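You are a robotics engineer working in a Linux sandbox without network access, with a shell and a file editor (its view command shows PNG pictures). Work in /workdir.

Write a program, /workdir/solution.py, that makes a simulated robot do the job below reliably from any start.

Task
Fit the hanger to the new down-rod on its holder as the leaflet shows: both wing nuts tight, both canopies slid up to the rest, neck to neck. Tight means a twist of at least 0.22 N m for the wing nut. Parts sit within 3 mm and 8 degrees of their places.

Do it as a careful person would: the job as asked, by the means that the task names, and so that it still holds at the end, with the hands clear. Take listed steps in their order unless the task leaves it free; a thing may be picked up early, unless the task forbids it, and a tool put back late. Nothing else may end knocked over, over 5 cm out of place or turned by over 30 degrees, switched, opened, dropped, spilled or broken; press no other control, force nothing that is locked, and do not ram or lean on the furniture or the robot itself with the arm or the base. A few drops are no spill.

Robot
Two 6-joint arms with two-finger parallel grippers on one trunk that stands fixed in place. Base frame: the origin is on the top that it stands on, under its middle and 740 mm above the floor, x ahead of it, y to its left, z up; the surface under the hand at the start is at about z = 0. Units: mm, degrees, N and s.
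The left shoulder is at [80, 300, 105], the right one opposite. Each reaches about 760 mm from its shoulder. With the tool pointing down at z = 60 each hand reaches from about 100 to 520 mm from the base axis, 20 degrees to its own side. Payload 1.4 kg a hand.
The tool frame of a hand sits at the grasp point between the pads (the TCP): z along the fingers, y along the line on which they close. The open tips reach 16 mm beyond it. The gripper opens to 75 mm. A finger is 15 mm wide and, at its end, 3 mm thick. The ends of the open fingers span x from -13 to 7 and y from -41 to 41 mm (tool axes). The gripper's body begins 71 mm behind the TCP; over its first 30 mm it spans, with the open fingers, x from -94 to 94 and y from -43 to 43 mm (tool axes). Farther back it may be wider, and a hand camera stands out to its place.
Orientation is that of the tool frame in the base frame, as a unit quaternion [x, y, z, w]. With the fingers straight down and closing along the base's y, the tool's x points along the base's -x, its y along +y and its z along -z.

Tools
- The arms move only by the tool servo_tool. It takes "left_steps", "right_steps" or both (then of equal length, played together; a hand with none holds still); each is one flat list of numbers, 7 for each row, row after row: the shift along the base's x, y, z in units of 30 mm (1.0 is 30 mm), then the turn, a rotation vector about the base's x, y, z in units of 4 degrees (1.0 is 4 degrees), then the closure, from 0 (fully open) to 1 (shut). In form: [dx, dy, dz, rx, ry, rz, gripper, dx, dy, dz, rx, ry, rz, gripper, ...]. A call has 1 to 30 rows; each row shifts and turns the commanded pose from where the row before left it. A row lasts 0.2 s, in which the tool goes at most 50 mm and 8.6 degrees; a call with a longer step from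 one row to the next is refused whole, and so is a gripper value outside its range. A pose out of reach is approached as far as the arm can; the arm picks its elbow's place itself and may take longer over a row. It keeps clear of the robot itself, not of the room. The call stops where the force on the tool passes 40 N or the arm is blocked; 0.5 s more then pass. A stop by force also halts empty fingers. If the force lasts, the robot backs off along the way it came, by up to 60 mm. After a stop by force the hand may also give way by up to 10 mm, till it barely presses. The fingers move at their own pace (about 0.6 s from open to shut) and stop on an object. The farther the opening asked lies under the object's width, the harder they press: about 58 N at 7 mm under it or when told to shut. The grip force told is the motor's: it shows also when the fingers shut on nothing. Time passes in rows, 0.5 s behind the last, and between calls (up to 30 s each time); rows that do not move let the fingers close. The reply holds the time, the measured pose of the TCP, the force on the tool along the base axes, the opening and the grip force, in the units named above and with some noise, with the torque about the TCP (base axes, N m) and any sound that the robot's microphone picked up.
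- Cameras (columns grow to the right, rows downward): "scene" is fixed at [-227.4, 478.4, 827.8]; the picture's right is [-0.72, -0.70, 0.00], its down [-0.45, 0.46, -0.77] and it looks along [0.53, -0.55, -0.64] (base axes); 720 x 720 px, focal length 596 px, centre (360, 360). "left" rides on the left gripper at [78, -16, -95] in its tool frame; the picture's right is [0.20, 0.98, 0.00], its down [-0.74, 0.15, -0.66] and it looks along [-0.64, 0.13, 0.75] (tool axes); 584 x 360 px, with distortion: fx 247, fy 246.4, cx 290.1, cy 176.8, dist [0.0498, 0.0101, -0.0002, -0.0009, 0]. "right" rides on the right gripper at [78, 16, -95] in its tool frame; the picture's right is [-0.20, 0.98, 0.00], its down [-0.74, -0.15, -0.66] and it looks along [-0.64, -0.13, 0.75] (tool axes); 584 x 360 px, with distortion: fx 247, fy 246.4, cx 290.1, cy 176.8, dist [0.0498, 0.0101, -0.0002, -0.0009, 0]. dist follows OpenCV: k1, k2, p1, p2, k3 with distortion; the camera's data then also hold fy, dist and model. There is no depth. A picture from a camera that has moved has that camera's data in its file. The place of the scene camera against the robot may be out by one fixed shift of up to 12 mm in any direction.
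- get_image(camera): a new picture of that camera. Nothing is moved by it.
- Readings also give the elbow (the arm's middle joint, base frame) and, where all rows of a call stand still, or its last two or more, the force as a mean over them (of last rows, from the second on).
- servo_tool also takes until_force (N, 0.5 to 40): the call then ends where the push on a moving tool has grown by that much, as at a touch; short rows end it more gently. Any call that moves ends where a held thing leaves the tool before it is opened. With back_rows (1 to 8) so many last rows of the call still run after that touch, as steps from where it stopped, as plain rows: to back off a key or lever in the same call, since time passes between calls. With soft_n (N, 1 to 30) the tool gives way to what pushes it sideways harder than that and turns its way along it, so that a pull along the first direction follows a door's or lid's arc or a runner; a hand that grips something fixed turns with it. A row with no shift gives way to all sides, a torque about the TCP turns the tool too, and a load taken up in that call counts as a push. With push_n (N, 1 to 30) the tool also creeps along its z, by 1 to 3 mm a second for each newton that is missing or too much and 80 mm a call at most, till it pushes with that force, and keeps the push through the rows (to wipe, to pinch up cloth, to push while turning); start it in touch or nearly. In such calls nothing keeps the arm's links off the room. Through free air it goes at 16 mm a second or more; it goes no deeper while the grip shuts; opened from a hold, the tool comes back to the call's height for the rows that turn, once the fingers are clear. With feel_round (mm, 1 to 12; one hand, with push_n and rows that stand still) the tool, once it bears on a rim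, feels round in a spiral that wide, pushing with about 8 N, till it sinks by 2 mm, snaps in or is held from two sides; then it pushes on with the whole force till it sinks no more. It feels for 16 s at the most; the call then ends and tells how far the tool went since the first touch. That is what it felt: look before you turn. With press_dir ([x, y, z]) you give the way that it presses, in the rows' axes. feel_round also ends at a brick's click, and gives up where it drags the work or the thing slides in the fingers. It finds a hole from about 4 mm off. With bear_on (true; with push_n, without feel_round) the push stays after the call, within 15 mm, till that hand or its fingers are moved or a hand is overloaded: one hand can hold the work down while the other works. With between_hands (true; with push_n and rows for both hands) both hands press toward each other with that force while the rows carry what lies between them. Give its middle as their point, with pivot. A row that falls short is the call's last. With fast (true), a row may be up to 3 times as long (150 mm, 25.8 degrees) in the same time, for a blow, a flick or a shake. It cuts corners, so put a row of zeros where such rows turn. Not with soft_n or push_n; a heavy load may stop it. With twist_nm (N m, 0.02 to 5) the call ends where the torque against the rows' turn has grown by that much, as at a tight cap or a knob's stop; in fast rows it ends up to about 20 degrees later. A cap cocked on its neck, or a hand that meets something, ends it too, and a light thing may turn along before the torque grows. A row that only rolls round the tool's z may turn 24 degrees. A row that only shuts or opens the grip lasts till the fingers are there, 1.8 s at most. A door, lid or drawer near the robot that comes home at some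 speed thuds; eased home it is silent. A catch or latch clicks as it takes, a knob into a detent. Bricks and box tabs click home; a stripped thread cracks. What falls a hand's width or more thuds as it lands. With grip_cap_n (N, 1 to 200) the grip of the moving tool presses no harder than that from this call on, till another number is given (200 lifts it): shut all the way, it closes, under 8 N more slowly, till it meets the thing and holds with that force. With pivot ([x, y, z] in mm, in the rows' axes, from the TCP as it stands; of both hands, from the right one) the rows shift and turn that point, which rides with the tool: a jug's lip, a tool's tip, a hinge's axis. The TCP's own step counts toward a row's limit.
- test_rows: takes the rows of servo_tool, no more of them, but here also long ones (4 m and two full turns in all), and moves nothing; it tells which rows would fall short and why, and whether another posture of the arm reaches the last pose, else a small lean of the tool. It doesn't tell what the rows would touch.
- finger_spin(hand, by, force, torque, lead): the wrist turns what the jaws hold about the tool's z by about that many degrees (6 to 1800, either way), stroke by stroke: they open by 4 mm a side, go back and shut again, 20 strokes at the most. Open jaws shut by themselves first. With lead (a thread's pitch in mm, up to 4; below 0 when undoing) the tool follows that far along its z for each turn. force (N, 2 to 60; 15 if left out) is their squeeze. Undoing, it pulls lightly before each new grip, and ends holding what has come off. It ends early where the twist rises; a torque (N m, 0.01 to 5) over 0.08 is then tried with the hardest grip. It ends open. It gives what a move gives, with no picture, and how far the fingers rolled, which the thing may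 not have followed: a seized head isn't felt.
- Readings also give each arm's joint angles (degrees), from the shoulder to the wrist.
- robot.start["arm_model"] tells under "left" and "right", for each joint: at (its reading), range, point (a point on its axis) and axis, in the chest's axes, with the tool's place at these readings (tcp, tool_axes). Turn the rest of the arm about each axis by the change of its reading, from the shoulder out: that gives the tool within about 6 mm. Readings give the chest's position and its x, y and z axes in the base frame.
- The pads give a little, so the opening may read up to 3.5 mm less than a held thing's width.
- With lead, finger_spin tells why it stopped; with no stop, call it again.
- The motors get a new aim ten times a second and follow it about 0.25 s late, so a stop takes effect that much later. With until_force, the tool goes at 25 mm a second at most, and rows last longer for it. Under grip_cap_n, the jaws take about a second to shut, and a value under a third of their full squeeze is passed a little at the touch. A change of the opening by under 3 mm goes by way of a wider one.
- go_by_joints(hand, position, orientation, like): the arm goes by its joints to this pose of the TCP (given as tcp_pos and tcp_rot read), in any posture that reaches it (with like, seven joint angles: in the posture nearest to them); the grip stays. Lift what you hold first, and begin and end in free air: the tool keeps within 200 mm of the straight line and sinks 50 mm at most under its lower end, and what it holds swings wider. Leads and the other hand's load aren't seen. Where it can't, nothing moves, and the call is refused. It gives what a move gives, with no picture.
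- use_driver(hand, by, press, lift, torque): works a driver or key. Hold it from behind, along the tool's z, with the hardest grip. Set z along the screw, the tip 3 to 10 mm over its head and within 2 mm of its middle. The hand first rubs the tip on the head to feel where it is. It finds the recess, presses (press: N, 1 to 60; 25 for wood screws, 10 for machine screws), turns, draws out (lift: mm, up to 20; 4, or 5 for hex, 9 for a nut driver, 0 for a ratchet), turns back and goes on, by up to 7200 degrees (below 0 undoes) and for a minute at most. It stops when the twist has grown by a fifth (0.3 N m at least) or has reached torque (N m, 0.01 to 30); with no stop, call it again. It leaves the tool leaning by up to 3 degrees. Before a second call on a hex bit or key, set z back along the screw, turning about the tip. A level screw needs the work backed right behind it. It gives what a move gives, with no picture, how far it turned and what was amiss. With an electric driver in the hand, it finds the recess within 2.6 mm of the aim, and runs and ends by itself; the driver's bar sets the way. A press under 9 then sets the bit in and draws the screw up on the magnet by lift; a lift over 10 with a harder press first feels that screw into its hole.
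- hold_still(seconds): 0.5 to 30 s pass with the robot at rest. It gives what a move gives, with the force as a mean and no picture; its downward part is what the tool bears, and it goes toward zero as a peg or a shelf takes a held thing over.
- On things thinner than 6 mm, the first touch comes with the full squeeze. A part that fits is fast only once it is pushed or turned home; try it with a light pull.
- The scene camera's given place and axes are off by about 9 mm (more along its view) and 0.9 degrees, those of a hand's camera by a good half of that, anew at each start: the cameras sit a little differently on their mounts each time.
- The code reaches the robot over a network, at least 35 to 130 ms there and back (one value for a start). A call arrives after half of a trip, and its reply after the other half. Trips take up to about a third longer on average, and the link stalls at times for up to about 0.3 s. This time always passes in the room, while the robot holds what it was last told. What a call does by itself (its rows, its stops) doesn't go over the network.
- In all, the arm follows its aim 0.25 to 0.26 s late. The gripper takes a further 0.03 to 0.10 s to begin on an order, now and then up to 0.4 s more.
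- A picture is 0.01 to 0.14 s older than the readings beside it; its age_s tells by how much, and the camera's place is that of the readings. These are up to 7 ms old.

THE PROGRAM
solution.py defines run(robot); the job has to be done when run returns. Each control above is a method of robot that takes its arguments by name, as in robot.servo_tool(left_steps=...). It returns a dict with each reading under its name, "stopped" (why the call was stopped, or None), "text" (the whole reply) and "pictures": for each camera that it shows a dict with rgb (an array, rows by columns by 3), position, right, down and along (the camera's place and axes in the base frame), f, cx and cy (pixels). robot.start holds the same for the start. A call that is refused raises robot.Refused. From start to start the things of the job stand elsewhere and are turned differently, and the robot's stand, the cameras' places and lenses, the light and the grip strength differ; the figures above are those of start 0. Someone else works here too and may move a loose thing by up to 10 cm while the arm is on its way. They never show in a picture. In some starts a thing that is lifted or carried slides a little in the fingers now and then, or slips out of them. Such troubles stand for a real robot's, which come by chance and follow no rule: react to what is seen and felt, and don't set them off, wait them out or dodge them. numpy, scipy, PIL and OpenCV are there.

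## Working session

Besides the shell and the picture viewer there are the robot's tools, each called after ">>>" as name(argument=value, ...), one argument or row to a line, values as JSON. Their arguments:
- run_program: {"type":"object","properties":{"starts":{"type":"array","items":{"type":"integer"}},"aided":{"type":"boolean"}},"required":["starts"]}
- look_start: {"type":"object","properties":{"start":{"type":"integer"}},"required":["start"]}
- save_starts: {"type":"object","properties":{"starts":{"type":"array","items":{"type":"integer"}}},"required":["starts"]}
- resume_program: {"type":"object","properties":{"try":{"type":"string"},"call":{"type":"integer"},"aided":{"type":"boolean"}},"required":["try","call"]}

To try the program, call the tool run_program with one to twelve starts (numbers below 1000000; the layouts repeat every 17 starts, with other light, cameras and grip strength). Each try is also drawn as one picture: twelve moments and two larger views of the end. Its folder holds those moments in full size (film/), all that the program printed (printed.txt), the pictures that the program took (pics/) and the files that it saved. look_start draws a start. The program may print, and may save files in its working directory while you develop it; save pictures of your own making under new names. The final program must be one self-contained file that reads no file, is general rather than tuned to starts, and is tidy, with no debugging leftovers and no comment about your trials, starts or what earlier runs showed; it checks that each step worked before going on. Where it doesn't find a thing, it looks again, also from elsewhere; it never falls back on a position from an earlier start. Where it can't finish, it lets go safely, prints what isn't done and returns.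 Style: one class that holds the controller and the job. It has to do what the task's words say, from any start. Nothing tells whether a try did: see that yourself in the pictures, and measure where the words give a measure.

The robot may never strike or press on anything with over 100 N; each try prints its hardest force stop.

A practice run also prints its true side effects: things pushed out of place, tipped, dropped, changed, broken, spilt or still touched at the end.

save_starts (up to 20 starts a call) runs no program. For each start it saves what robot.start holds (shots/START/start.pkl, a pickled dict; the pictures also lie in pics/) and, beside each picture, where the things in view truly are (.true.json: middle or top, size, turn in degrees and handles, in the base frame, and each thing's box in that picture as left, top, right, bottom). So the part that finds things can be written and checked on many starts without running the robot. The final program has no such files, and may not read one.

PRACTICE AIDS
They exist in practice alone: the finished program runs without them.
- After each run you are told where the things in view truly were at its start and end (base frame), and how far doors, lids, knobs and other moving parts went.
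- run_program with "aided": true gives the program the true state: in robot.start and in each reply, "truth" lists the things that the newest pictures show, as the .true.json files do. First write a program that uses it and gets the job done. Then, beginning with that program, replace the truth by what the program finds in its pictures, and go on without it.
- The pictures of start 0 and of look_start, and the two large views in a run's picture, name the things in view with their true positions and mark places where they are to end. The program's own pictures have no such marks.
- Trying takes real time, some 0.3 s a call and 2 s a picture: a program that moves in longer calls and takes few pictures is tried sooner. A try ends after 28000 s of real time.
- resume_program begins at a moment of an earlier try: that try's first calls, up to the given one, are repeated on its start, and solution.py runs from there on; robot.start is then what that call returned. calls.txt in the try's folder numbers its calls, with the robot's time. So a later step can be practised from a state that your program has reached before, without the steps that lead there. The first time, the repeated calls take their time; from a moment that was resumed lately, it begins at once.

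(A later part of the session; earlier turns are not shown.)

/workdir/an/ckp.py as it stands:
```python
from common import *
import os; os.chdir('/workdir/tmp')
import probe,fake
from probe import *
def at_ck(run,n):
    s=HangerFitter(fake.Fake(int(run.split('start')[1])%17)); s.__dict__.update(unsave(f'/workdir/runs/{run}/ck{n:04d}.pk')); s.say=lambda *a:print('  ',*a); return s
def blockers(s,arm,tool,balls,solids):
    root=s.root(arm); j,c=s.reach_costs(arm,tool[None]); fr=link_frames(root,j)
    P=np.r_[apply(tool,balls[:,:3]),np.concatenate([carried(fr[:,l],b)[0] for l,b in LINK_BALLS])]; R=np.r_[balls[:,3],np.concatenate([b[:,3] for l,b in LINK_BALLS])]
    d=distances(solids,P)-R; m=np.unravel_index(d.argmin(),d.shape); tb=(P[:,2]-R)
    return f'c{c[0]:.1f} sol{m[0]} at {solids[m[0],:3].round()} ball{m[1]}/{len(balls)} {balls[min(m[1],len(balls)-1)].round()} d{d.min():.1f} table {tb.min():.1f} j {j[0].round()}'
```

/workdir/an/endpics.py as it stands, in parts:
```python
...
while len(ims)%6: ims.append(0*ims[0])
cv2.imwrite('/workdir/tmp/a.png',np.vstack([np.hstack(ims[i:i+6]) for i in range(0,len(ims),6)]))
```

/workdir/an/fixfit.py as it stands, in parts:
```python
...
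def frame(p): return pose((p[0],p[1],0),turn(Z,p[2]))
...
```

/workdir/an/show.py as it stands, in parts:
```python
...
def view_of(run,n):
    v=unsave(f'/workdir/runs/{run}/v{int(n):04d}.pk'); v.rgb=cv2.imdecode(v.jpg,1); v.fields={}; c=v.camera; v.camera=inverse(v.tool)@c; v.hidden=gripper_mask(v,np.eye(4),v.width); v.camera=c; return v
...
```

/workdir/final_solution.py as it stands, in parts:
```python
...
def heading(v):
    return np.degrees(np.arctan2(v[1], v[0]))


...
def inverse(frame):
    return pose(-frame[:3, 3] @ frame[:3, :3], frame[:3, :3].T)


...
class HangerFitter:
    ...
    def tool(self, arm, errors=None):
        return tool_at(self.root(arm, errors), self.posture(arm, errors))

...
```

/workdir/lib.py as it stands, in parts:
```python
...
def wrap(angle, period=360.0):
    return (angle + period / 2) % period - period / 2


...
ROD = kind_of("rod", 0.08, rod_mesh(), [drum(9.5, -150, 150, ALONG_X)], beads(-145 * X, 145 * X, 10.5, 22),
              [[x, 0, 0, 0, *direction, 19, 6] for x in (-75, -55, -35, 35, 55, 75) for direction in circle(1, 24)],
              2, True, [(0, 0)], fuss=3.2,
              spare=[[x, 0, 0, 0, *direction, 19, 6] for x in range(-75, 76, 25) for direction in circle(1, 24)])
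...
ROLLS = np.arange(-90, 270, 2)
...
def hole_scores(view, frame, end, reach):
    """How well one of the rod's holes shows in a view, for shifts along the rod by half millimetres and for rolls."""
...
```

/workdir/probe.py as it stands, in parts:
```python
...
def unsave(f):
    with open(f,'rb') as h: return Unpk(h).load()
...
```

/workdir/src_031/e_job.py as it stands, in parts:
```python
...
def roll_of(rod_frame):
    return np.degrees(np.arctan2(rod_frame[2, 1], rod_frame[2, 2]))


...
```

```bash
cd /workdir; for f in $(grep -l TESTPUSH runs/*/log.txt | head -5); do echo $f; grep -B3 -A14 TESTPUSH $f | grep -E 'canopy|PLAN|TEST' | sed 's/\[[^]]*\] \[/[/' | tr -s ' ' | cut -c1-120; done; grep -h -A6 'PLAN push' runs/02[345]*/log.txt | grep -E 'PLAN push|refine canopy' | sed 's/\[[^]]*\] \[/[/' | tr -s ' ' | cut -c1-110 | awk '/PLAN/{p=($NF<6)} p' | head -30
```

```text
runs/024_start851/log.txt
#879 t1722 c320 refine canopy True 0.91 101 [ 0.15 -245.15 52.18] T(1 -245 52) E(-0.9 -0.1 0.2)
#879 t1722 c320 refine canopy True 0.71 59 [ 0.73 -300.51 52.14] T(1 -299 52) E(-0.3 -1.5 0.1)
#879 t1722 c320 TESTPUSH
#879 t1722 c320 PLAN push right 1.78 27.0 1.91
#882 t1734 c321 refine canopy True 0.82 280 [ 0.7 -300.2 52.34] T(1 -299 52) E(-0.3 -1.2 0.3)
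#884 t1736 c321 refine canopy True 0.84 382 [ 0.75 -300.15 52.32] T(1 -299 52) E(-0.2 -1.2 0.3)
#892 t1746 c322 refine canopy True 0.81 288 [ 0.55 -300.09 52.48] T(1 -299 52) E(-0.4 -1.1 0.5)
#895 t1758 c322 refine canopy True 0.95 138 [ 0.12 -244.95 52.17] T(1 -245 52) E(-0.9 0.0 0.2)
#895 t1758 c322 refine canopy False 0.0 0 [ 0.55 -300.09 52.48] T(1 -299 52) E(-0.4 -1.1 0.5)
runs/024_start859/log.txt
#791 t1491 c192 refine canopy True 0.92 148 [ 0.12 -245.12 51.79] T(0 -246 52) E(0.1 0.9 -0.2)
#791 t1491 c192 refine canopy False 0.0 0 [ -0.33 -299.92 51.9 ] T(0 -299 52) E(-0.3 -0.9 -0.1)
#791 t1491 c192 TESTPUSH
#791 t1491 c192 PLAN push right 1.15 27.0 1.32
#795 t1504 c193 refine canopy True 0.77 263 [ -0.15 -300.01 52.34] T(0 -299 52) E(-0.2 -1.0 0.3)
#797 t1507 c193 refine canopy True 0.81 311 [ -0.22 -299.97 52.42] T(0 -299 52) E(-0.2 -1.0 0.4)
#805 t1517 c194 refine canopy True 0.77 241 [ -0.46 -299.79 52.68] T(-1 -299 52) E(0.5 -0.8 0.7)
#808 t1528 c194 refine canopy True 0.91 129 [ -0.08 -245.35 51.61] T(0 -246 52) E(-0.1 0.7 -0.4)
#808 t1528 c194 refine canopy True 0.64 33 [ -0.48 -299.1 52.64] T(-1 -299 52) E(0.5 -0.1 0.6)
runs/024_start863/log.txt
#815 t1521 c227 refine canopy True 0.94 94 [ 1.36 -245.81 51.94] T(1 -246 52) E(0.4 0.2 -0.1)
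#815 t1521 c227 refine canopy True 0.76 42 [ 1.6 -300.39 52.36] T(1 -299 52) E(0.6 -1.4 0.4)
#815 t1521 c227 TESTPUSH
#815 t1521 c228 PLAN push right 3.53 3.0 1.79
#818 t1532 c228 refine canopy True 0.86 231 [ 1.65 -300.15 52.42] T(1 -299 52) E(0.6 -1.2 0.4)
#820 t1534 c229 refine canopy True 0.87 254 [ 1.62 -300.31 52.42] T(1 -299 52) E(0.6 -1.3 0.4)
#828 t1544 c229 refine canopy True 0.92 343 [ 1.37 -300.78 52.67] T(1 -299 52) E(0.4 -1.8 0.7)
#831 t1555 c230 refine canopy True 0.95 165 [ 1.37 -245.08 51.87] T(1 -246 52) E(0.4 0.9 -0.1)
#831 t1555 c230 refine canopy True 0.73 32 [ 1.54 -300.82 52.67] T(1 -299 52) E(0.5 -1.8 0.7)
runs/024_start865/log.txt
#925 t1753 c251 refine canopy True 0.91 101 [ 1.18 -245.75 52.59] T(1 -246 52) E(0.2 0.2 0.6)
#925 t1753 c251 refine canopy True 0.86 68 [ 1.19 -300.69 52.5 ] T(1 -299 52) E(0.2 -1.7 0.5)
#925 t1753 c251 TESTPUSH
#925 t1753 c252 PLAN push right 0.94 3.0 2.09
#927 t1757 c252 refine canopy True 0.83 349 [ 1.16 -300.2 52.3 ] T(1 -299 52) E(0.2 -1.2 0.3)
#929 t1759 c252 refine canopy True 0.69 308 [ 1.36 -299.81 52.18] T(1 -299 52) E(0.4 -0.8 0.2)
#937 t1770 c253 refine canopy True 0.82 330 [ 1.04 -299.8 51.86] T(1 -299 52) E(0.0 -0.8 -0.1)
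#939 t1773 c254 refine canopy True 0.85 62 [ 1.19 -245.34 52.55] T(1 -246 52) E(0.2 0.7 0.5)
#939 t1773 c254 refine canopy False 0.0 0 [ 1.07 -299.8 51.87] T(1 -299 52) E(0.1 -0.8 -0.1)
#801 t1471 c170 PLAN push right 3.02 3.0 2.8
#803 t1474 c170 refine canopy True 0.88 275 [ -3.14 -301.43 51.69]
#805 t1477 c171 refine canopy True 0.91 367 [ -3.06 -301.57 51.67]
#813 t1486 c172 PLAN push right 2.99 3.0 4.58
#815 t1489 c172 refine canopy True 0.89 278 [ -2.53 -303.23 51.5 ]
#817 t1491 c173 refine canopy True 0.91 364 [ -2.6 -303.15 51.47]
#825 t1501 c174 PLAN push right 2.98 3.0 4.15
#827 t1504 c174 refine canopy True 0.89 275 [ -2.36 -302.96 51.54]
#829 t1506 c174 refine canopy True 0.91 372 [ -2.5 -302.91 51.48]
#879 t1722 c320 PLAN push right 1.78 27.0 1.91
#882 t1734 c321 refine canopy True 0.82 280 [ 0.7 -300.2 52.34] T(1 -299 52) E(-0.3 -1.2 0.3)
#884 t1736 c321 refine canopy True 0.84 382 [ 0.75 -300.15 52.32] T(1 -299 52) E(-0.2 -1.2 0.3)
#892 t1746 c322 refine canopy True 0.81 288 [ 0.55 -300.09 52.48] T(1 -299 52) E(-0.4 -1.1 0.5)
#791 t1491 c192 PLAN push right 1.15 27.0 1.32
#795 t1504 c193 refine canopy True 0.77 263 [ -0.15 -300.01 52.34] T(0 -299 52) E(-0.2 -1.0 0.3)
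#797 t1507 c193 refine canopy True 0.81 311 [ -0.22 -299.97 52.42] T(0 -299 52) E(-0.2 -1.0 0.4)
#805 t1517 c194 refine canopy True 0.77 241 [ -0.46 -299.79 52.68] T(-1 -299 52) E(0.5 -0.8 0.7)
#800 t1495 c225 PLAN push right 3.52 3.0 2.96
#802 t1498 c225 refine canopy True 0.87 233 [ 1.08 -301.61 52. ] T(1 -300 52) E(0.1 -1.6 -0.0)
#804 t1501 c226 refine canopy True 0.88 261 [ 1.12 -301.6 52.11] T(1 -300 52) E(0.1 -1.6 0.1)
#812 t1511 c226 refine canopy True 0.89 273 [ 1.28 -300.28 52.32] T(1 -299 52) E(0.3 -1.3 0.3)
#815 t1521 c228 PLAN push right 3.53 3.0 1.79
#818 t1532 c228 refine canopy True 0.86 231 [ 1.65 -300.15 52.42] T(1 -299 52) E(0.6 -1.2 0.4)
#820 t1534 c229 refine canopy True 0.87 254 [ 1.62 -300.31 52.42] T(1 -299 52) E(0.6 -1.3 0.4)
#828 t1544 c229 refine canopy True 0.92 343 [ 1.37 -300.78 52.67] T(1 -299 52) E(0.4 -1.8 0.7)
#925 t1753 c252 PLAN push right 0.94 3.0 2.09
#927 t1757 c252 refine canopy True 0.83 349 [ 1.16 -300.2 52.3 ] T(1 -299 52) E(0.2 -1.2 0.3)
#929 t1759 c252 refine canopy True 0.69 308 [ 1.36 -299.81 52.18] T(1 -299 52) E(0.4 -0.8 0.2)
#937 t1770 c253 refine canopy True 0.82 330 [ 1.04 -299.8 51.86] T(1 -299 52) E(0.0 -0.8 -0.1)
```

```bash
cd /workdir; cat > an/seq.py <<'E'
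# usage: seq.py run first last [step] : mosaic of the program's pictures
import cv2,glob,numpy as np,sys
run,a,b=sys.argv[1],int(sys.argv[2]),int(sys.argv[3]); st=int(sys.argv[4]) if len(sys.argv)>4 else 1; W=int(sys.argv[5]) if len(sys.argv)>5 else 292
num=lambda f:int(f.split('/')[-1].split('_')[0]); ims=[]; c=1752//W
for f in [f for f in sorted(glob.glob(f'/workdir/runs/{run}/pics/*.png'),key=num) if a<=num(f)<=b][::st]:
    im=cv2.resize(cv2.imread(f),(W,W*360//584),interpolation=cv2.INTER_AREA); cv2.putText(im,f.split('/')[-1][:-4],(3,16),0,.55,(0,0,255),2); ims.append(im)
print(len(ims))
while len(ims)%c: ims.append(0*ims[0])
cv2.imwrite('/workdir/tmp/a.png',np.vstack([np.hstack(ims[i:i+c]) for i in range(0,len(ims),c)]))
E
python an/seq.py 031_start1365 340 860 3; cat runs/031_start1365/printed.txt | head -3; head -3 runs/031_start1365/calls.txt
```

```text
62
Setback with the rod: the rod is not where it should be.
Setback with the rod: a place is out of reach.
Setback with the rod: the rod is not where it should be.
1 1.2 s servo_tool
2 1.2 s get_image
3 1.3 s get_image
```

View /workdir/tmp/a.png

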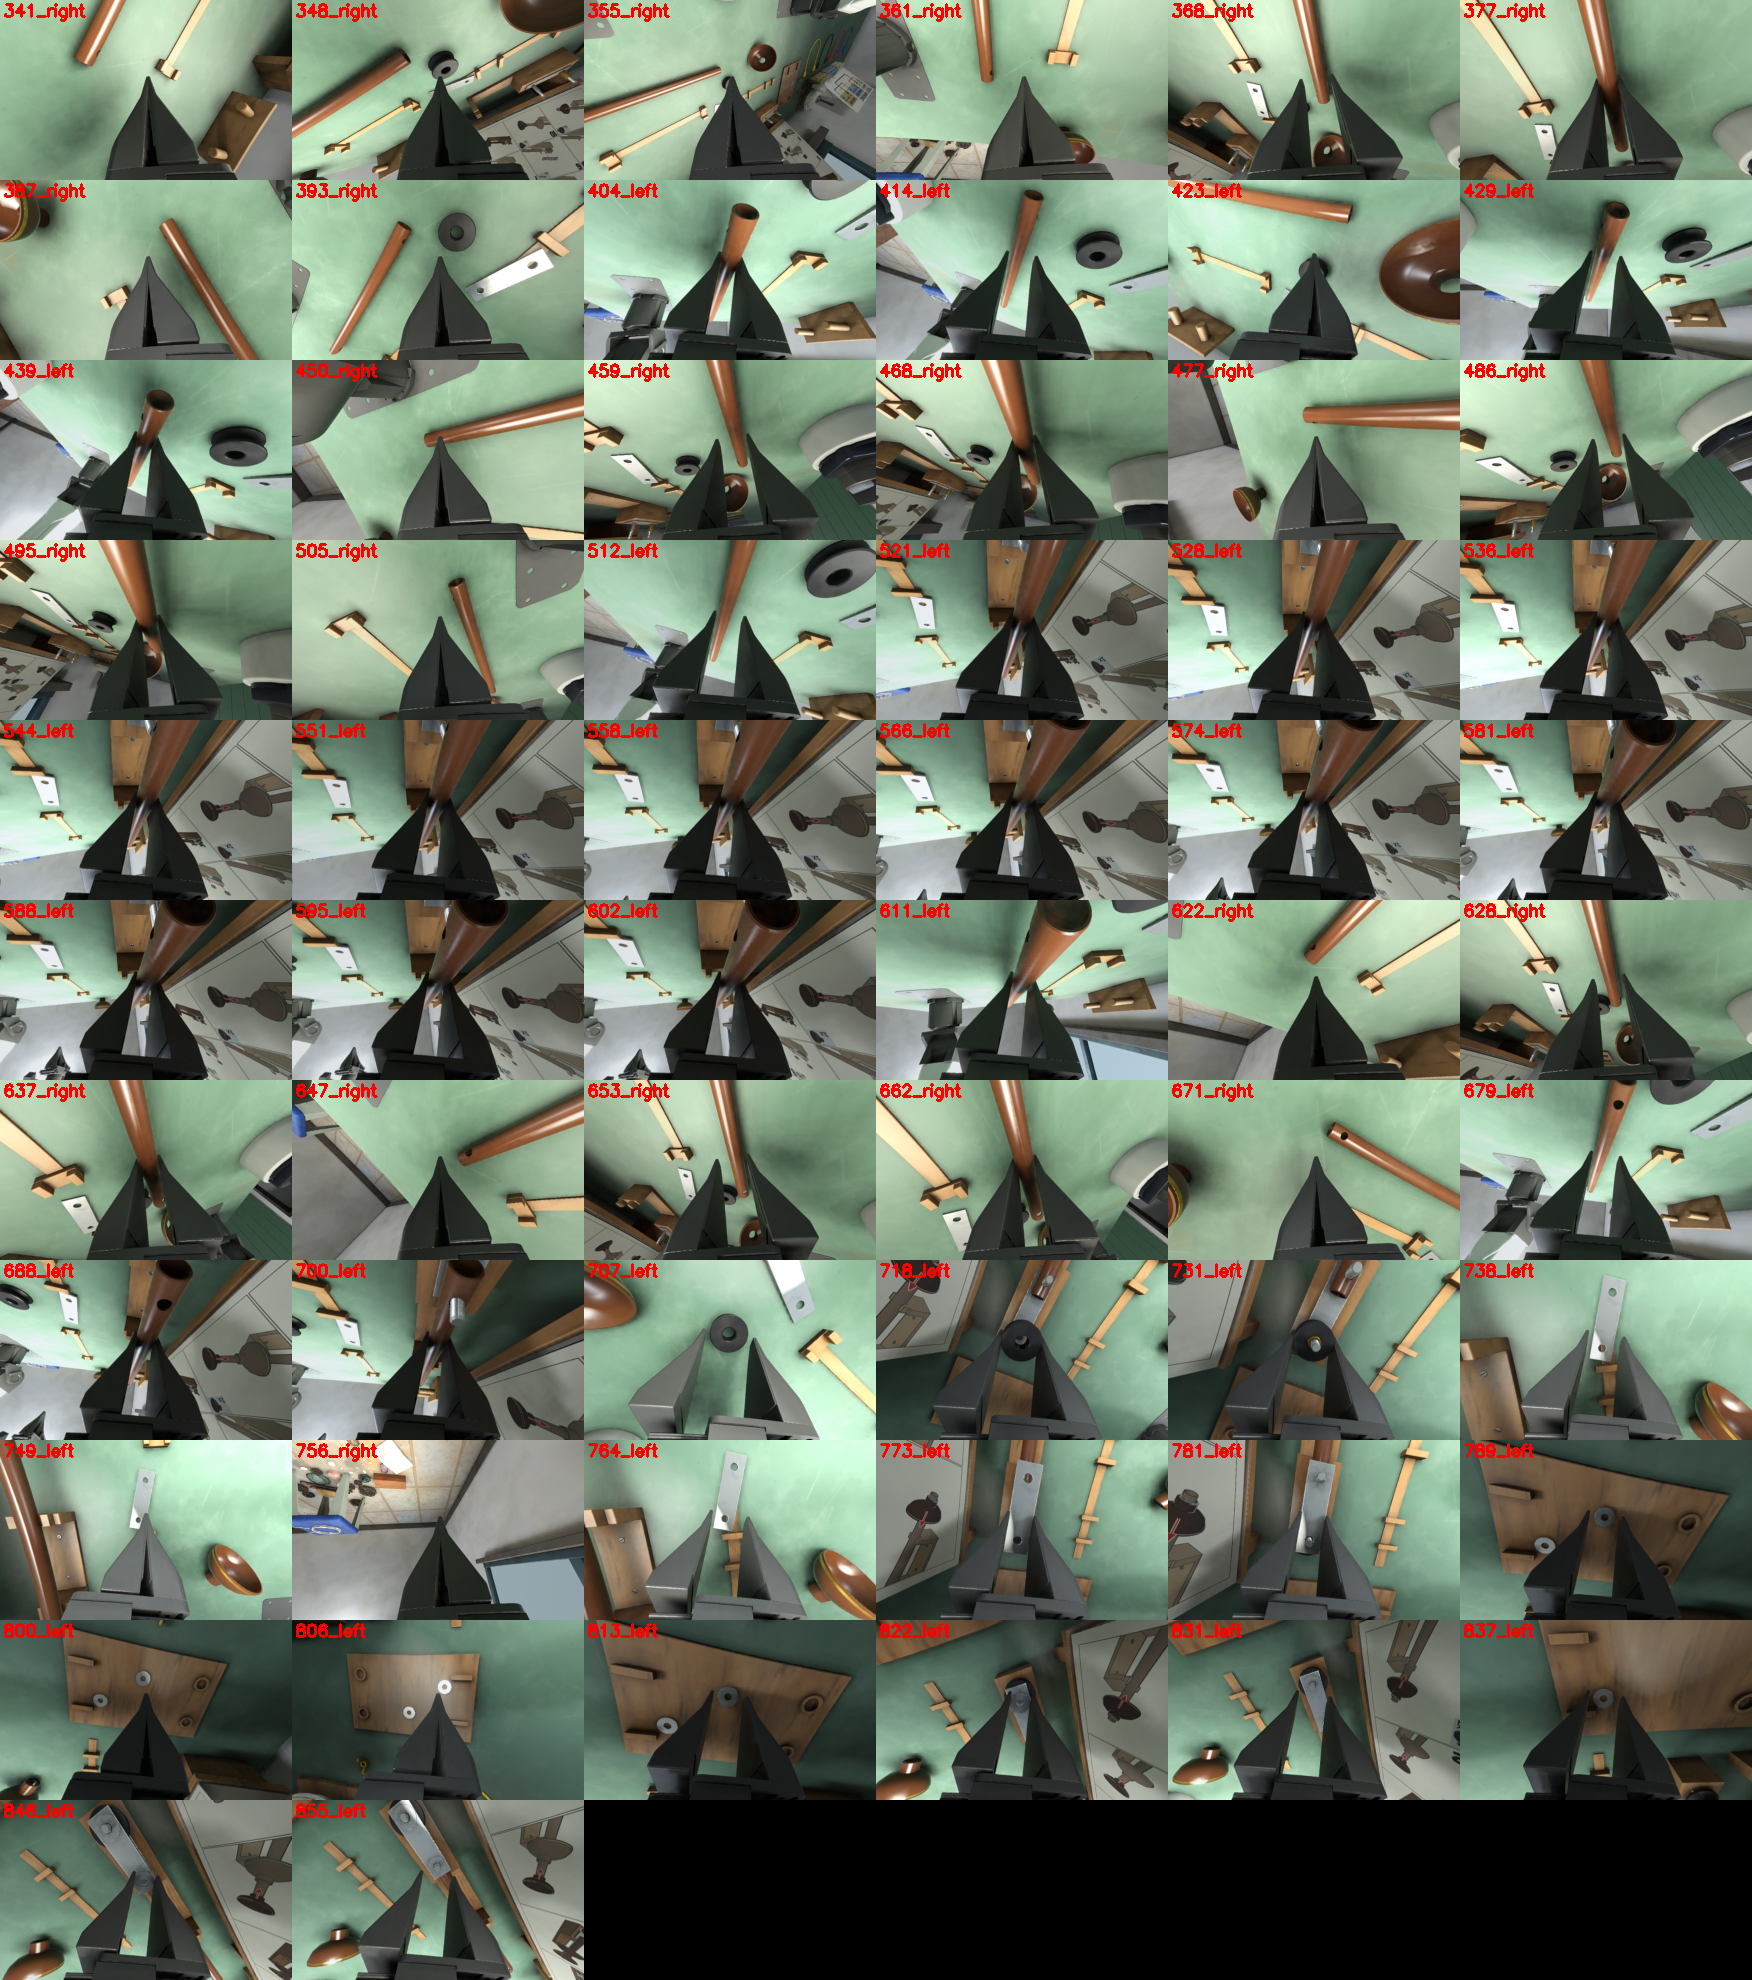

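```bash
cd /workdir; python an/seq.py 031_start1365 466 521 1 438; sed -n '/^def find_holes(/,/^$/p;/^def rolled_to_holes(/,/^$/p;/^def hole_/,/^$/p' src/c_*.py; sed -n '/def views_of_holes(/,/^$/p;/def views_of(/,/^$/p;/def add_part(/,/^$/p' src/e_job.py
```

```text
20
def hole_scores(view, frame, end, reach):
    """How well one of the rod's holes shows in a view, for shifts along the rod by half millimetres and for rolls."""
    along = end * ROD_HOLE + np.arange(-reach - 14, reach + 14.1, 0.5)
    normals = np.c_[0 * ROLLS, -np.sin(np.radians(ROLLS)), np.cos(np.radians(ROLLS))]
    points = apply(frame, along[:, None, None] * X + 9.35 * normals)
    facing = (unit(view.camera[:3, 3] - points) * (normals @ frame[:3, :3].T)).sum(2)
    pixels = project(view, points)
    seen = (facing > 0.2) & in_frame(view.lens, pixels, 2) & (np.abs(along) < 148.5 + reach)[:, None]
    seen &= sample(view.hidden, pixels, cv2.INTER_NEAREST) == 0
    colours = np.ma.array(np.log(sample(view.rgb, pixels) + 10.0), mask=np.dstack([~seen] * 3))
    odd = np.linalg.norm((colours - np.ma.median(colours, 0)).filled(0), axis=2)
    marks = (np.minimum(odd / 0.4, 2) - 1) * seen * np.minimum(2 * facing, 1)
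    disc = np.hypot(np.arange(-4.5, 4.6, 0.5)[:, None], 9.35 * np.sin(np.radians(np.arange(-28, 29, 2)))) < 4.25
    return correlate(marks, disc / disc.sum(), mode="wrap")[28:-28]

def rolled_to_holes(views, frame, reach=6):
    """The rod's frame, slid and rolled to where its cross holes are; unchanged unless they clearly show elsewhere."""
    scores = sum(hole_scores(view, frame, end, reach) for view in views for end in (-1, 1))
    scores = np.maximum(scores[:, :90], scores[:, 90:])
    along, roll = np.unravel_index(scores.argmax(), scores.shape)
    if scores.max() < 0.35 or abs(ROLLS[roll]) < 4:
        return frame
    return frame @ pose((along / 2 - reach) * X, turn(X, ROLLS[roll]))

def find_holes(views, frame, around):
    """Fit the rod in close views of its ends: its sides first, then how far along and round them its dark holes lie."""
    sideways = seen_from(frame, spread_of(0.1, 2, 2, 0.1, 1, 1))
    frame = fit(views, ROD.mesh, frame, sideways, (6, 4, 2), around, drift=1).frame
    trials = np.array([frame @ pose(shift * X, turn(X, roll))
                       for shift in range(-36, 37) for roll in range(-90, 90, 5)])
    patch = np.r_[circle(2.2, 8), circle(6.2, 8)]
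    patch = np.c_[patch, np.sqrt(9.35 ** 2 - patch[:, 1] ** 2)]
    scores = -np.linalg.norm(trials[:, :3, 3] - frame[:3, 3], axis=1) / 500
    for view in views:
        red = np.log(cv2.GaussianBlur(view.rgb[..., 0].astype(np.float32), (0, 0), 1) + 10)
        for end, side in lattice((-1, 1), (-1, 1)):
            points = carried(trials, patch * [1, 1, side] + end * ROD_HOLE * X)
            pixels = project(view, points)
            facing = (unit(view.camera[:3, 3] - points[:, 0]) * side * trials[:, :3, 2]).sum(1)
            seen = (in_frame(view.lens, pixels) & (sample(view.hidden, pixels, cv2.INTER_NEAREST) == 0)).all(1)
            inside, rim = np.sort(sample(red, pixels).reshape(-1, 2, 8)).transpose(1, 0, 2)
            scores = scores + seen * np.clip(3 * facing - 1, 0, 1) * np.clip(rim[:, 1] - inside[:, 4], -0.1, 0.7)
    frame = trials[scores.argmax()]
    found = fit(views, ROD.mesh, frame, seen_from(frame, spread_of(1, 1, 1, 4, 0.3, 0.3)), (2, 2), around, drift=1)
    found.frame, found.leaning = rolled_to_holes(views, found.frame), True
    return found

    def views_of(self, point, near=140, far=260, slant=0):
        """One picture of a point after another, each from a new side, by the nearer arm as long as it can."""
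        sides = []
        for arm in sorted(self.workers, key=lambda arm: np.linalg.norm(self.root(arm)[:3, 3] - point)):
            self.park(self.other(arm))
            for _ in range(4):
                tools = next(self.lookouts(arm, point, near, far, sides, slant=slant), None)
                if tools is None:
                    break
                arm.closure = 1.0
                sides.append(unit(point - (tools[0] @ arm.mount)[:3, 3]))
                yield from self.try_look(arm, tools[0])

    def views_of_holes(self, rod_frame):
        return [view for hole in apply(rod_frame, ROD_HOLE * np.array([-X, X])) for view in self.close_views(hole)]

    def add_part(self, stock, kind, found, views):
        """Enter a part that was found, unless a known one lies there or it has been sought there in vain before."""
        place = found.frame[:3, 3]
        taken = any(distances(moved(thing.kind.solids, thing.frame), place[None]).min() < 3 * (thing.kind is kind) - 1
                    or thing.kind is kind and np.linalg.norm(thing.frame[:3, 3] - place) < 8 for thing in self.things)
        if taken or sum(missed is kind and np.linalg.norm(at - place) < 8 for missed, at in self.misses) > 1:
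            return
        if kind is BOLT:
            found.frame = find_flats(views_on(views, kind, found.frame, self.scenery()), found.frame, self.scenery(), 1)
        spread = spread_of(2, 2, 2, 4, 4, 4) if found.leaning else spread_of(2, 2, 0.6, 0.6, 0.6, 4)
        spread[3:] *= min(1, 30 / kind.radius)
        if kind is ROD:
            spread = widened(spread, seen_from(found.frame, spread_of(0, 0, 0, 4, 0, 0)))
        self.things.append(thing_of(kind, found.frame, spread))
        cross_out(stock, self.things[-1])
        self.say("found", kind.name, found.frame[:3, 3], found.share, found.leaning)  #dev
```

View /workdir/tmp/a.png

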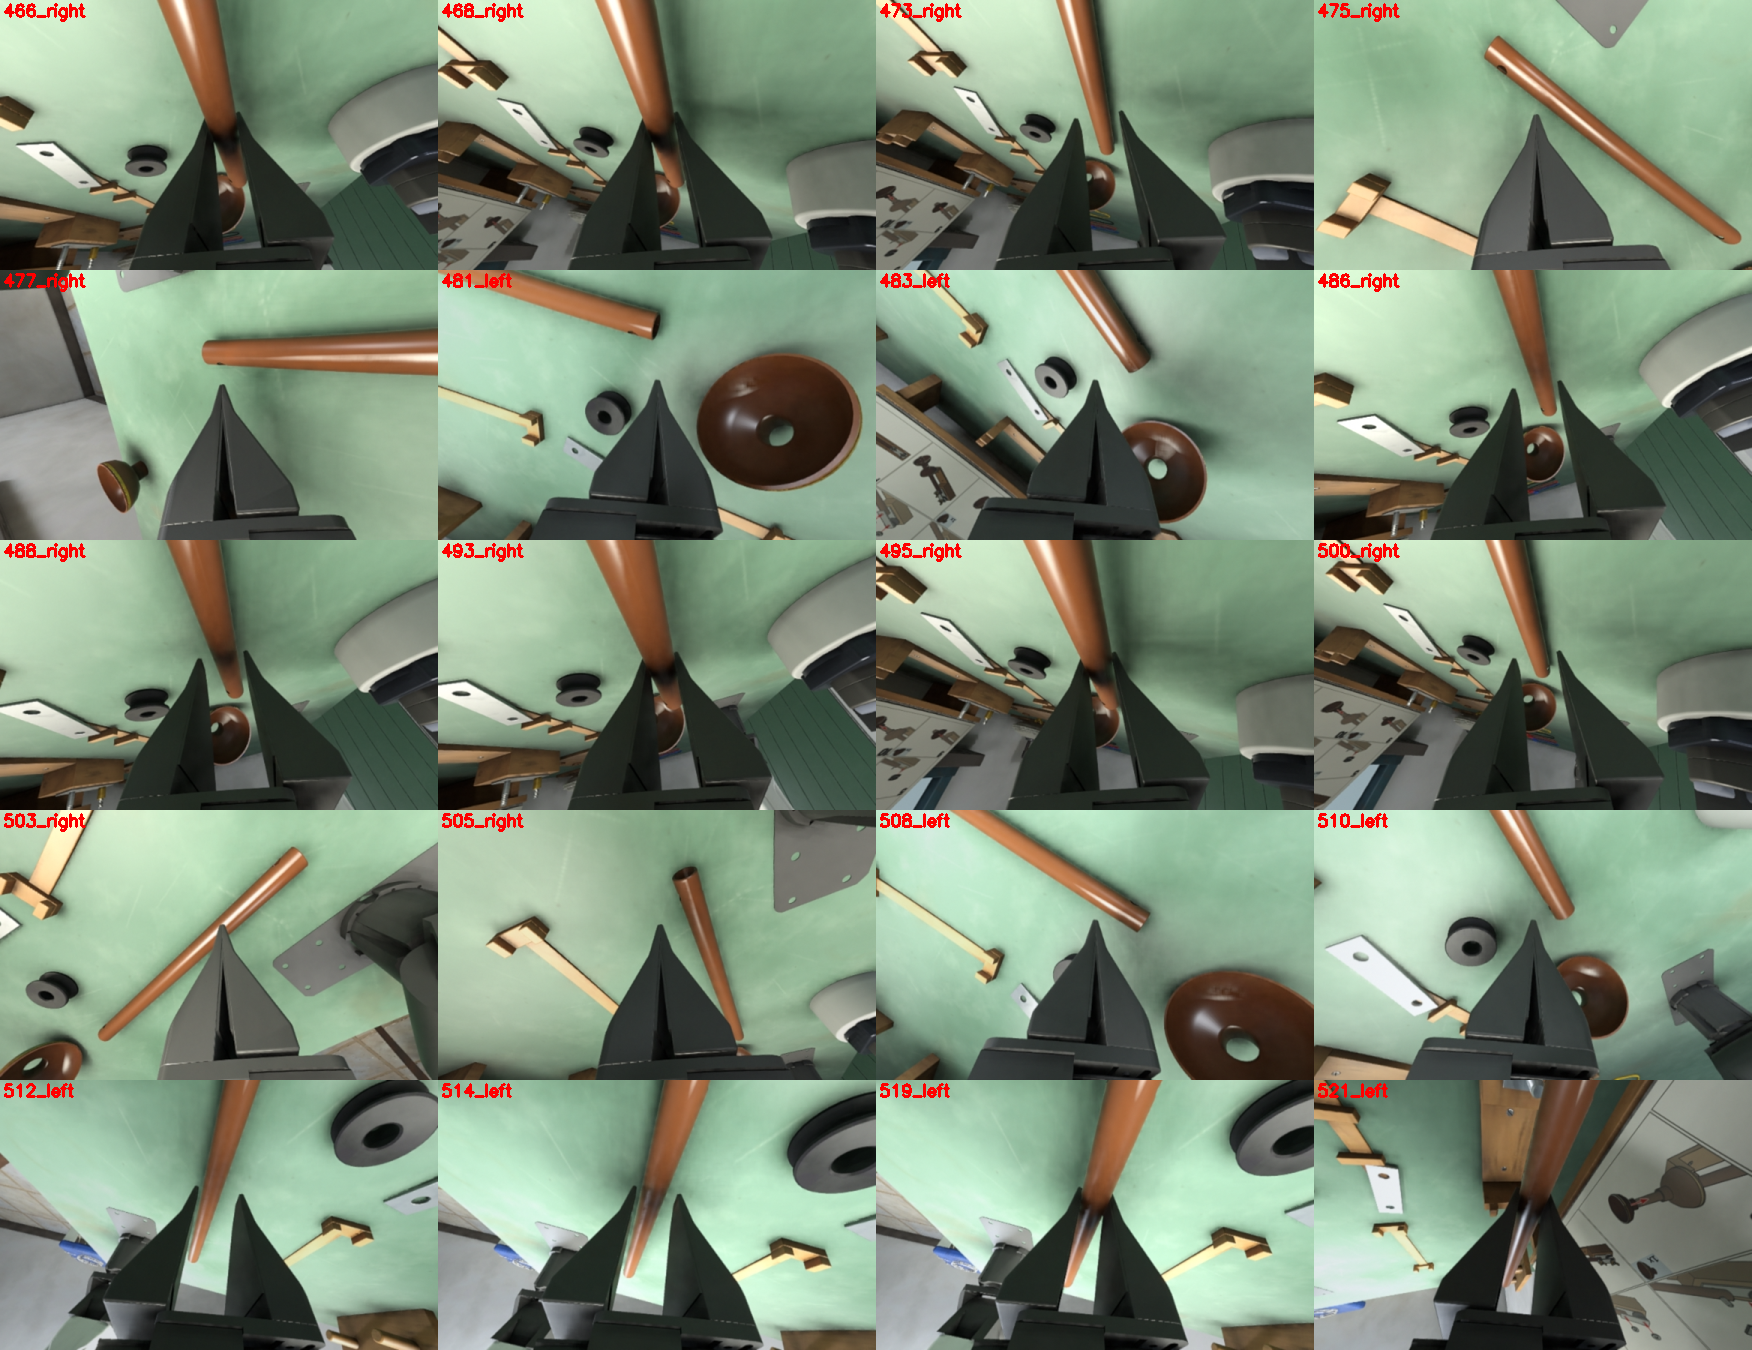

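```bash
cd /workdir; sed -n '/def close_views(/,/^$/p;/def take_stock(/,/^$/p;/def find_parts(/,/^$/p' src/e_job.py; grep -n '^ROLLS' src/*.py; grep -c ' roll ' runs/0{25,26,27,30}*/log.txt | grep -v ':0'; cat > an/t82.py <<'E'
from ckp import *
import glob,re
from show import view_of
import lib
for run in sorted(glob.glob('/workdir/runs/02[5679]*')+glob.glob('/workdir/runs/030*')):
    r=run.split('/')[-1]; ns=sorted(int(f[-7:-3]) for f in glob.glob(run+'/v*.pk')); out=[]
    for l in open(run+'/log.txt'):
        if ' roll ' in l or 'found rod' in l:
            n=int(l[1:].split()[0]); later=[m for m in ns if m>n]
            if not later: continue
            rods=[t for t in unsave(run+'/v%04d.pk'%later[0]).things if t.kind is ROD]
            if not rods: continue
            V=[view_of(r,m) for m in [m for m in ns if m<=n][-4:]]; F=rods[0].frame
            S=sum(lib.hole_scores(v,F,e,6) for v in V for e in (-1,1)); S=np.maximum(S[:,:90],S[:,90:]); k=np.abs(lib.ROLLS[:90]).argmin()
            out.append('%d:%.0f° %.1f/%.1f'%(n,wrap(lib.roll_of(F),180),S[:,k].max(),S.max()))
    print(r[:3],r[9:],' '.join(out),end=' | ')
E
cd an; python t82.py
```

```text
    def close_views(self, point):
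        return list(islice(self.views_of(point), 2))

    def take_stock(self, views, spots):
        """Add the lacking parts that the views show among the spots; doubtful ones are looked at more closely."""
        stock = colour_map(views, spots)
        for thing in self.things:
            cross_out(stock, thing)
        for kind in filter(self.lacking, KINDS):
            doubtful = []
            for view in views:
                view.fields.clear()
            for proposal in islice(proposals(stock, kind), self.lacking(kind) + 4):
                found = identify(views, kind, proposal, self.scenery())
                if found and found.share > 0.56 and not found.leaning and kind is not ROD:
                    self.add_part(stock, kind, found, views)
                elif found and found.share > 0.25:
                    doubtful.append((found.share * proposal.score, proposal, found))
                if self.lacking(kind) <= sum(found.share > 0.5 for *_, found in doubtful):
                    break
            for _, proposal, found in sorted(doubtful, key=lambda entry: -entry[0]):
                place = found.frame[:3, 3]
                if self.lacking(kind) and all(np.linalg.norm(place - thing.frame[:3, 3]) > 10 for thing in self.things):
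                    self.say("doubtful", kind.name, place, found.share, proposal.score, found.leaning)  #dev
                    if kind is ROD:
                        close = self.views_of_holes(found.frame)
                        found = close and find_holes(close, found.frame, self.scenery())
                    else:
                        close = self.close_views(place)
                        found = identify(close, kind, proposal, self.scenery())
                        if found and found.share < 0.68 * kind.contrast:
                            other = any_way_up(close, kind, place, self.scenery())
                            self.say("any way up", found.share, other.share, found.support, other.support)  #dev
                            found = other if other.share > max(found.share + 0.1, 0.55) else found
                    if found and found.share > 0.4:
                        self.add_part(stock, kind, found, close)

    def find_parts(self, views=()):
        """Search till all parts are known: first around where one was lost, last also where one was missed."""
        solids = np.r_[BENCH_SOLIDS[BENCH_SOLIDS[:, 2] > 25], moved(ROBOT_SOLIDS, self.stand()), UNDER_SHELF]
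        spots = SPOTS[distances(solids, SPOTS).min(0) > 8]
        apart = 0 * spots[:, 0] if self.last_seen is None else np.linalg.norm((spots - self.last_seen)[:, :2], axis=1)
        for radius in (2000, 2000) if self.last_seen is None else (125, 260, 2000):
            self.searching = any(map(self.lacking, KINDS))
            if self.searching:
                seen, views = self.survey(spots[apart < radius], views), ()
                self.take_stock(seen, spots[apart < radius])
        if self.misses and any(map(self.lacking, KINDS)):
            self.misses = []
            self.take_stock(seen, spots)
        self.searching, self.last_seen = False, None

src/c_w_finding.py:6:ROLLS = np.arange(-90, 270, 2)
runs/025_start1026/log.txt:1
runs/025_start1036/log.txt:1
runs/026_start1023/log.txt:1
runs/027_start1023/log.txt:3
runs/030_start1205/log.txt:7
025 1020 98:-0° 4.1/4.1 | 025 1022 96:-1° 3.4/3.4 | 025 1023 98:-1° 3.3/3.3 247:-0° 3.4/3.4 278:-37° 3.6/3.6 300:-37° 3.6/3.6 449:-37° 3.5/3.5 473:-36° 3.6/3.6 619:-37° 3.3/3.3 642:-37° 3.9/3.9 786:-37° 2.5/2.8 | 025 1025 99:1° 3.5/3.5 | 025 1026 94:-1° 3.3/3.3 457:1° 2.7/2.7 | 025 1027 87:-0° 2.4/2.4 | 025 1028 97:-0° 3.8/3.8 | 025 1029 101:-0° 3.9/3.9 | 025 1030 104:0° 3.3/3.3 | 025 1031 99:1° 3.3/3.4 | 025 1032 95:1° 4.5/4.5 | 025 1036 93:-0° 2.7/2.8 217:2° 1.9/2.1 | 026 1023 298:45° 1.9/1.9 | 027 1023 298:44° 1.9/2.0 343:-88° 0.7/0.7 367:-67° 2.2/2.2 394:24° 3.0/3.2 | 029 1199 101:-1° 3.2/3.2 | 029 1275  | 029 1277 95:1° 3.6/3.6 | 029 1278 103:-0° 3.8/3.9 | 029 1281 99:2° 3.6/3.6 | 029 1283 95:-1° 3.4/3.4 | 029 1284 105:0° 3.4/3.4 | 029 1285 97:-1° 3.1/3.1 | 029 1287 97:-0° 2.9/2.9 | 029 1290 100:-0° 3.0/3.0 | 029 1294 89:1° 3.3/3.3 | 029 1301 97:0° 2.7/2.7 | 030 1199 94:-1° 3.4/3.4 | 030 1205 115:-0° 3.1/3.1 271:89°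 -0.6/0.0 329:-67° -0.0/0.0 353:-66° 0.4/0.8 377:-46° 2.2/2.3 406:-68° -0.1/0.1 430:-71° 0.9/0.9 454:-45° 2.1/2.2 480:-89° 0.3/0.4 504:71° 0.0/0.1 540:-43° 1.6/1.6 564:-23° 2.1/2.1 | 030 1277 100:0° 3.1/3.1 | 030 1294 90:0° 3.3/3.3 | 030 1311 95:-1° 4.2/4.2 | 030 1328 97:-0° 3.7/3.7 | 030 1345 97:-1° 4.3/4.3 | 
```

```bash
cd /workdir; awk -F'[# ]' '$2>=225 && $2<=592' runs/030_start1205/log.txt | grep -E 'PLAN|TROUBLE|found| roll |ROLLED' | tr -s ' ' | cut -c1-140 | head -60; cat > an/t83.py <<'E'
from ckp import *
import glob,lib
run=sys.argv[1]
for f in sorted(glob.glob(f'/workdir/runs/{run}/v*.pk')):
    n=int(f[-7:-3])
    if int(sys.argv[2])<=n<=int(sys.argv[3]):
        v=unsave(f)
        for t in v.things:
            if t.kind is ROD and v.width>5:
                ax=t.frame[:3,0]; side=np.cross(Z,ax); z=v.tool[:3,2]; y=v.tool[:3,1]*np.sign(v.tool[:3,1]@side)
                print(n,'roll %.0f'%wrap(lib.roll_of(t.frame),180),'toolroll %.0f'%np.degrees(np.arctan2(y[2],y@side)),'at',t.frame[:3,3].round(1),'yaw %.0f'%heading(ax),'in tool',(inverse(v.tool)@t.frame)[:3,3].round(1),'w %.1f'%v.width)
E
cd an; python t83.py 030_start1205 330 510
```

```text
#240 t483 c79 PLAN rod right 3.26 33.5 False 19.0 [0. 0. 1.] [ 0. -199.2 52.5] 0
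#251 t507 c79 TROUBLE Trouble the arm was stopped on its way
#271 t540 c83 found rod [-123.75 -400.96 10.37] 0.5 True
#271 t540 c87 PLAN rod right 1.76 0.0 False 19.0 [0. 0. 1.] [-280. -400. 9.65] 0
#281 t562 c88 TROUBLE Trouble the arm was stopped on its way
#329 t648 c97 found rod [-345.64 -374.75 9.84] 0.95 True
#329 t648 c102 PLAN rod right 0.61 0.0 False 19.0 [0. 0. 1.] [-345.64 -374.75 9.65] 0
#353 t690 c103 roll [ -1.21 0.8 -0.29 63.45 -19.52 -0.39] 0.95 66.2
#353 t690 c108 PLAN rod right 1.03 0.0 False 19.0 [0. 0. 1.] [-347.55 -375.49 9.65] 0
#377 t735 c109 roll [ -2.5 1.43 -0.19 43.18 -13.67 -0.12] 0.98 45.34
#377 t735 c115 PLAN rod right 1.44 0.0 False 19.0 [0. 0. 1.] [-350.31 -375.29 9.65] 0
#387 t758 c115 TROUBLE Trouble the rod has slipped
#406 t791 c118 found rod [-339.31 -356.65 9.98] 0.97 True
#406 t791 c123 PLAN rod right 0.43 0.0 False 19.0 [0. 0. 1.] [-339.31 -356.65 9.65] 0
#430 t835 c126 roll [ -5.23 2.72 0.33 66. -23.76 -0.56] 0.94 71.2
#430 t835 c131 PLAN rod right 0.72 0.0 False 19.0 [0. 0. 1.] [-342.67 -359.09 9.65] 0
#454 t878 c133 roll [ -2.06 1.59 0.04 42.16 -15.21 -0.17] 0.96 45.1
#454 t878 c138 PLAN rod right 2.26 0.0 False 19.0 [0. 0. 1.] [-280. 20. 9.65] 0
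#480 t935 c140 roll [ 0.86 0.64 -0.98 -29.07 -84.95 -0.38] 0.86 89.66
#480 t935 c145 PLAN rod right 1.5 0.0 False 19.0 [0. 0. 1.] [-288.94 24.45 9.65] 0
#504 t978 c147 roll [ 0.54 1.43 0.19 21.5 67.77 0.43] 0.89 71.3
#504 t978 c152 PLAN rod right 0.68 0.0 False 19.0 [0. 0. 1.] [-294.19 29.4 9.65] 0
#520 t1007 c153 TROUBLE Missing the rod is not where it should be
#540 t1044 c155 found rod [-282.28 25.79 9.16] 0.86 True
#540 t1044 c159 PLAN rod right 0.46 0.0 False 19.0 [0. 0. 1.] [-282.28 25.79 9.65] 0
#564 t1085 c161 roll [ 0.2 -1.43 -0.49 -6.98 -22.45 0.09] 0.88 23.05
#564 t1085 c161 PLAN rod right 3.11 33.5 False 19.0 [0. 0. 1.] [ 0. -199.2 52.5] 0
#591 t1126 c167 TROUBLE Trouble no way was found to take the reel
#591 t1126 c170 TROUBLE Trouble no way was found to take the reel
#591 t1126 c174 TROUBLE Trouble no way was found to take the reel
#591 t1126 c178 TROUBLE Trouble no way was found to take the reel
#591 t1126 c182 TROUBLE Trouble no way was found to take the reel
#591 t1126 c186 TROUBLE Trouble no way was found to take the reel
331 roll -67 toolroll -8 at [-345.  -374.5   10. ] yaw 164 in tool [72.7 -0.4 61.1] w 28.2
333 roll -68 toolroll -8 at [-344.3 -374.5   10.1] yaw 164 in tool [71.1 -0.3 38. ] w 28.2
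338 roll -67 toolroll -7 at [-342.7 -377.4   33.6] yaw 164 in tool [72.2 -0.2 20.8] w 18.1
340 roll -42 toolroll 18 at [-343.4 -373.7   26. ] yaw 164 in tool [72.3 -0.5 21.5] w 18.1
345 roll 0 toolroll 20 at [-346.3 -376.3    9.6] yaw 163 in tool [67.4  4.9 65.3] w 27.1
355 roll -66 toolroll -6 at [-346.6 -375.     9.2] yaw 163 in tool [31.   0.3 60.8] w 28.1
357 roll -66 toolroll -6 at [-346.  -375.4    9.1] yaw 163 in tool [30.2  0.1 38.4] w 28.1
362 roll -66 toolroll -6 at [-345.1 -378.1   33. ] yaw 163 in tool [31.2 -0.1 20.8] w 18.1
364 roll -41 toolroll 19 at [-345.8 -374.7   26.2] yaw 164 in tool [31.2 -0.4 21.4] w 18.1
369 roll -0 toolroll 21 at [-347.8 -376.7    9.6] yaw 162 in tool [27.4  4.5 64.4] w 27.1
379 roll -46 toolroll -16 at [-349.  -374.9    9.5] yaw 163 in tool [50.1  0.8 58.2] w 28.1
381 roll -46 toolroll -16 at [-348.7 -375.     9.6] yaw 163 in tool [51.8  0.8 36.3] w 28.1
408 roll -68 toolroll -8 at [-338.4 -356.2    9.9] yaw 163 in tool [51.4  1.2 58.1] w 27.8
410 roll -69 toolroll -8 at [-337.7 -356.4    9.7] yaw 163 in tool [51.9  0.5 36.1] w 27.8
415 roll -68 toolroll -8 at [-336.4 -359.5   33.1] yaw 162 in tool [52.5  0.1 18.3] w 18.2
417 roll -43 toolroll 17 at [-337.7 -356.9   26. ] yaw 163 in tool [52.5 -0.1 18.9] w 18.2
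422 roll -1 toolroll 19 at [-337.4 -361.8    9.5] yaw 161 in tool [45.4  2.3 61.5] w 27.0
432 roll -71 toolroll -11 at [-341.9 -359.1    9.6] yaw 162 in tool [70.2  0.  61.7] w 28.2
434 roll -71 toolroll -11 at [-341.4 -359.2    9.6] yaw 162 in tool [70.5 -0.1 38.1] w 28.2
439 roll -71 toolroll -10 at [-340.  -362.    33.5] yaw 162 in tool [71.7 -0.  22.1] w 18.2
441 roll -42 toolroll 18 at [-340.5 -357.5   26.1] yaw 162 in tool [71.8 -0.2 22.7] w 18.2
446 roll -0 toolroll 20 at [-342.1 -359.3    9.6] yaw 161 in tool [66.2  5.6 64.3] w 27.1
457 roll -45 toolroll -15 at [-344.8 -356.7    9.6] yaw 161 in tool [70.7 -0.6 42.1] w 27.9
459 roll -45 toolroll -15 at [-344.8 -356.5    9.4] yaw 161 in tool [70.9 -0.4 20.2] w 27.9
464 roll -44 toolroll -13 at [-347.  -362.4   34.3] yaw 162 in tool [70.2 -0.7  4.4] w 18.0
467 roll -12 toolroll 19 at [-278.8   20.9   27.6] yaw 71 in tool [70.2 -0.6  4.7] w 18.0
472 roll 0 toolroll 22 at [-289.8   23.8    9.7] yaw 71 in tool [70.6  1.  48.7] w 27.1
482 roll -89 toolroll -14 at [-289.9   24.1   10.1] yaw 72 in tool [71.1 -0.2 39.9] w 28.1
484 roll -89 toolroll -14 at [-290.6   23.4   11.3] yaw 71 in tool [71.4  0.8 18.3] w 28.1
489 roll -89 toolroll -14 at [-289.9   24.8   33.8] yaw 72 in tool [70.8 -0.3  2.9] w 18.1
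491 roll -56 toolroll 19 at [-286.2   24.6   26.3] yaw 71 in tool [70.9 -0.3  3.9] w 18.1
496 roll 0 toolroll 21 at [-294.7   28.     9.7] yaw 72 in tool [68.7 -2.  45.6] w 26.9
506 roll 71 toolroll 11 at [-293.8   29.5    9.4] yaw 72 in tool [-38.    0.7  50.2] w 27.9
508 roll 71 toolroll 11 at [-293.8   29.7    8.8] yaw 72 in tool [-37.9  -0.1  27.6] w 27.9
```

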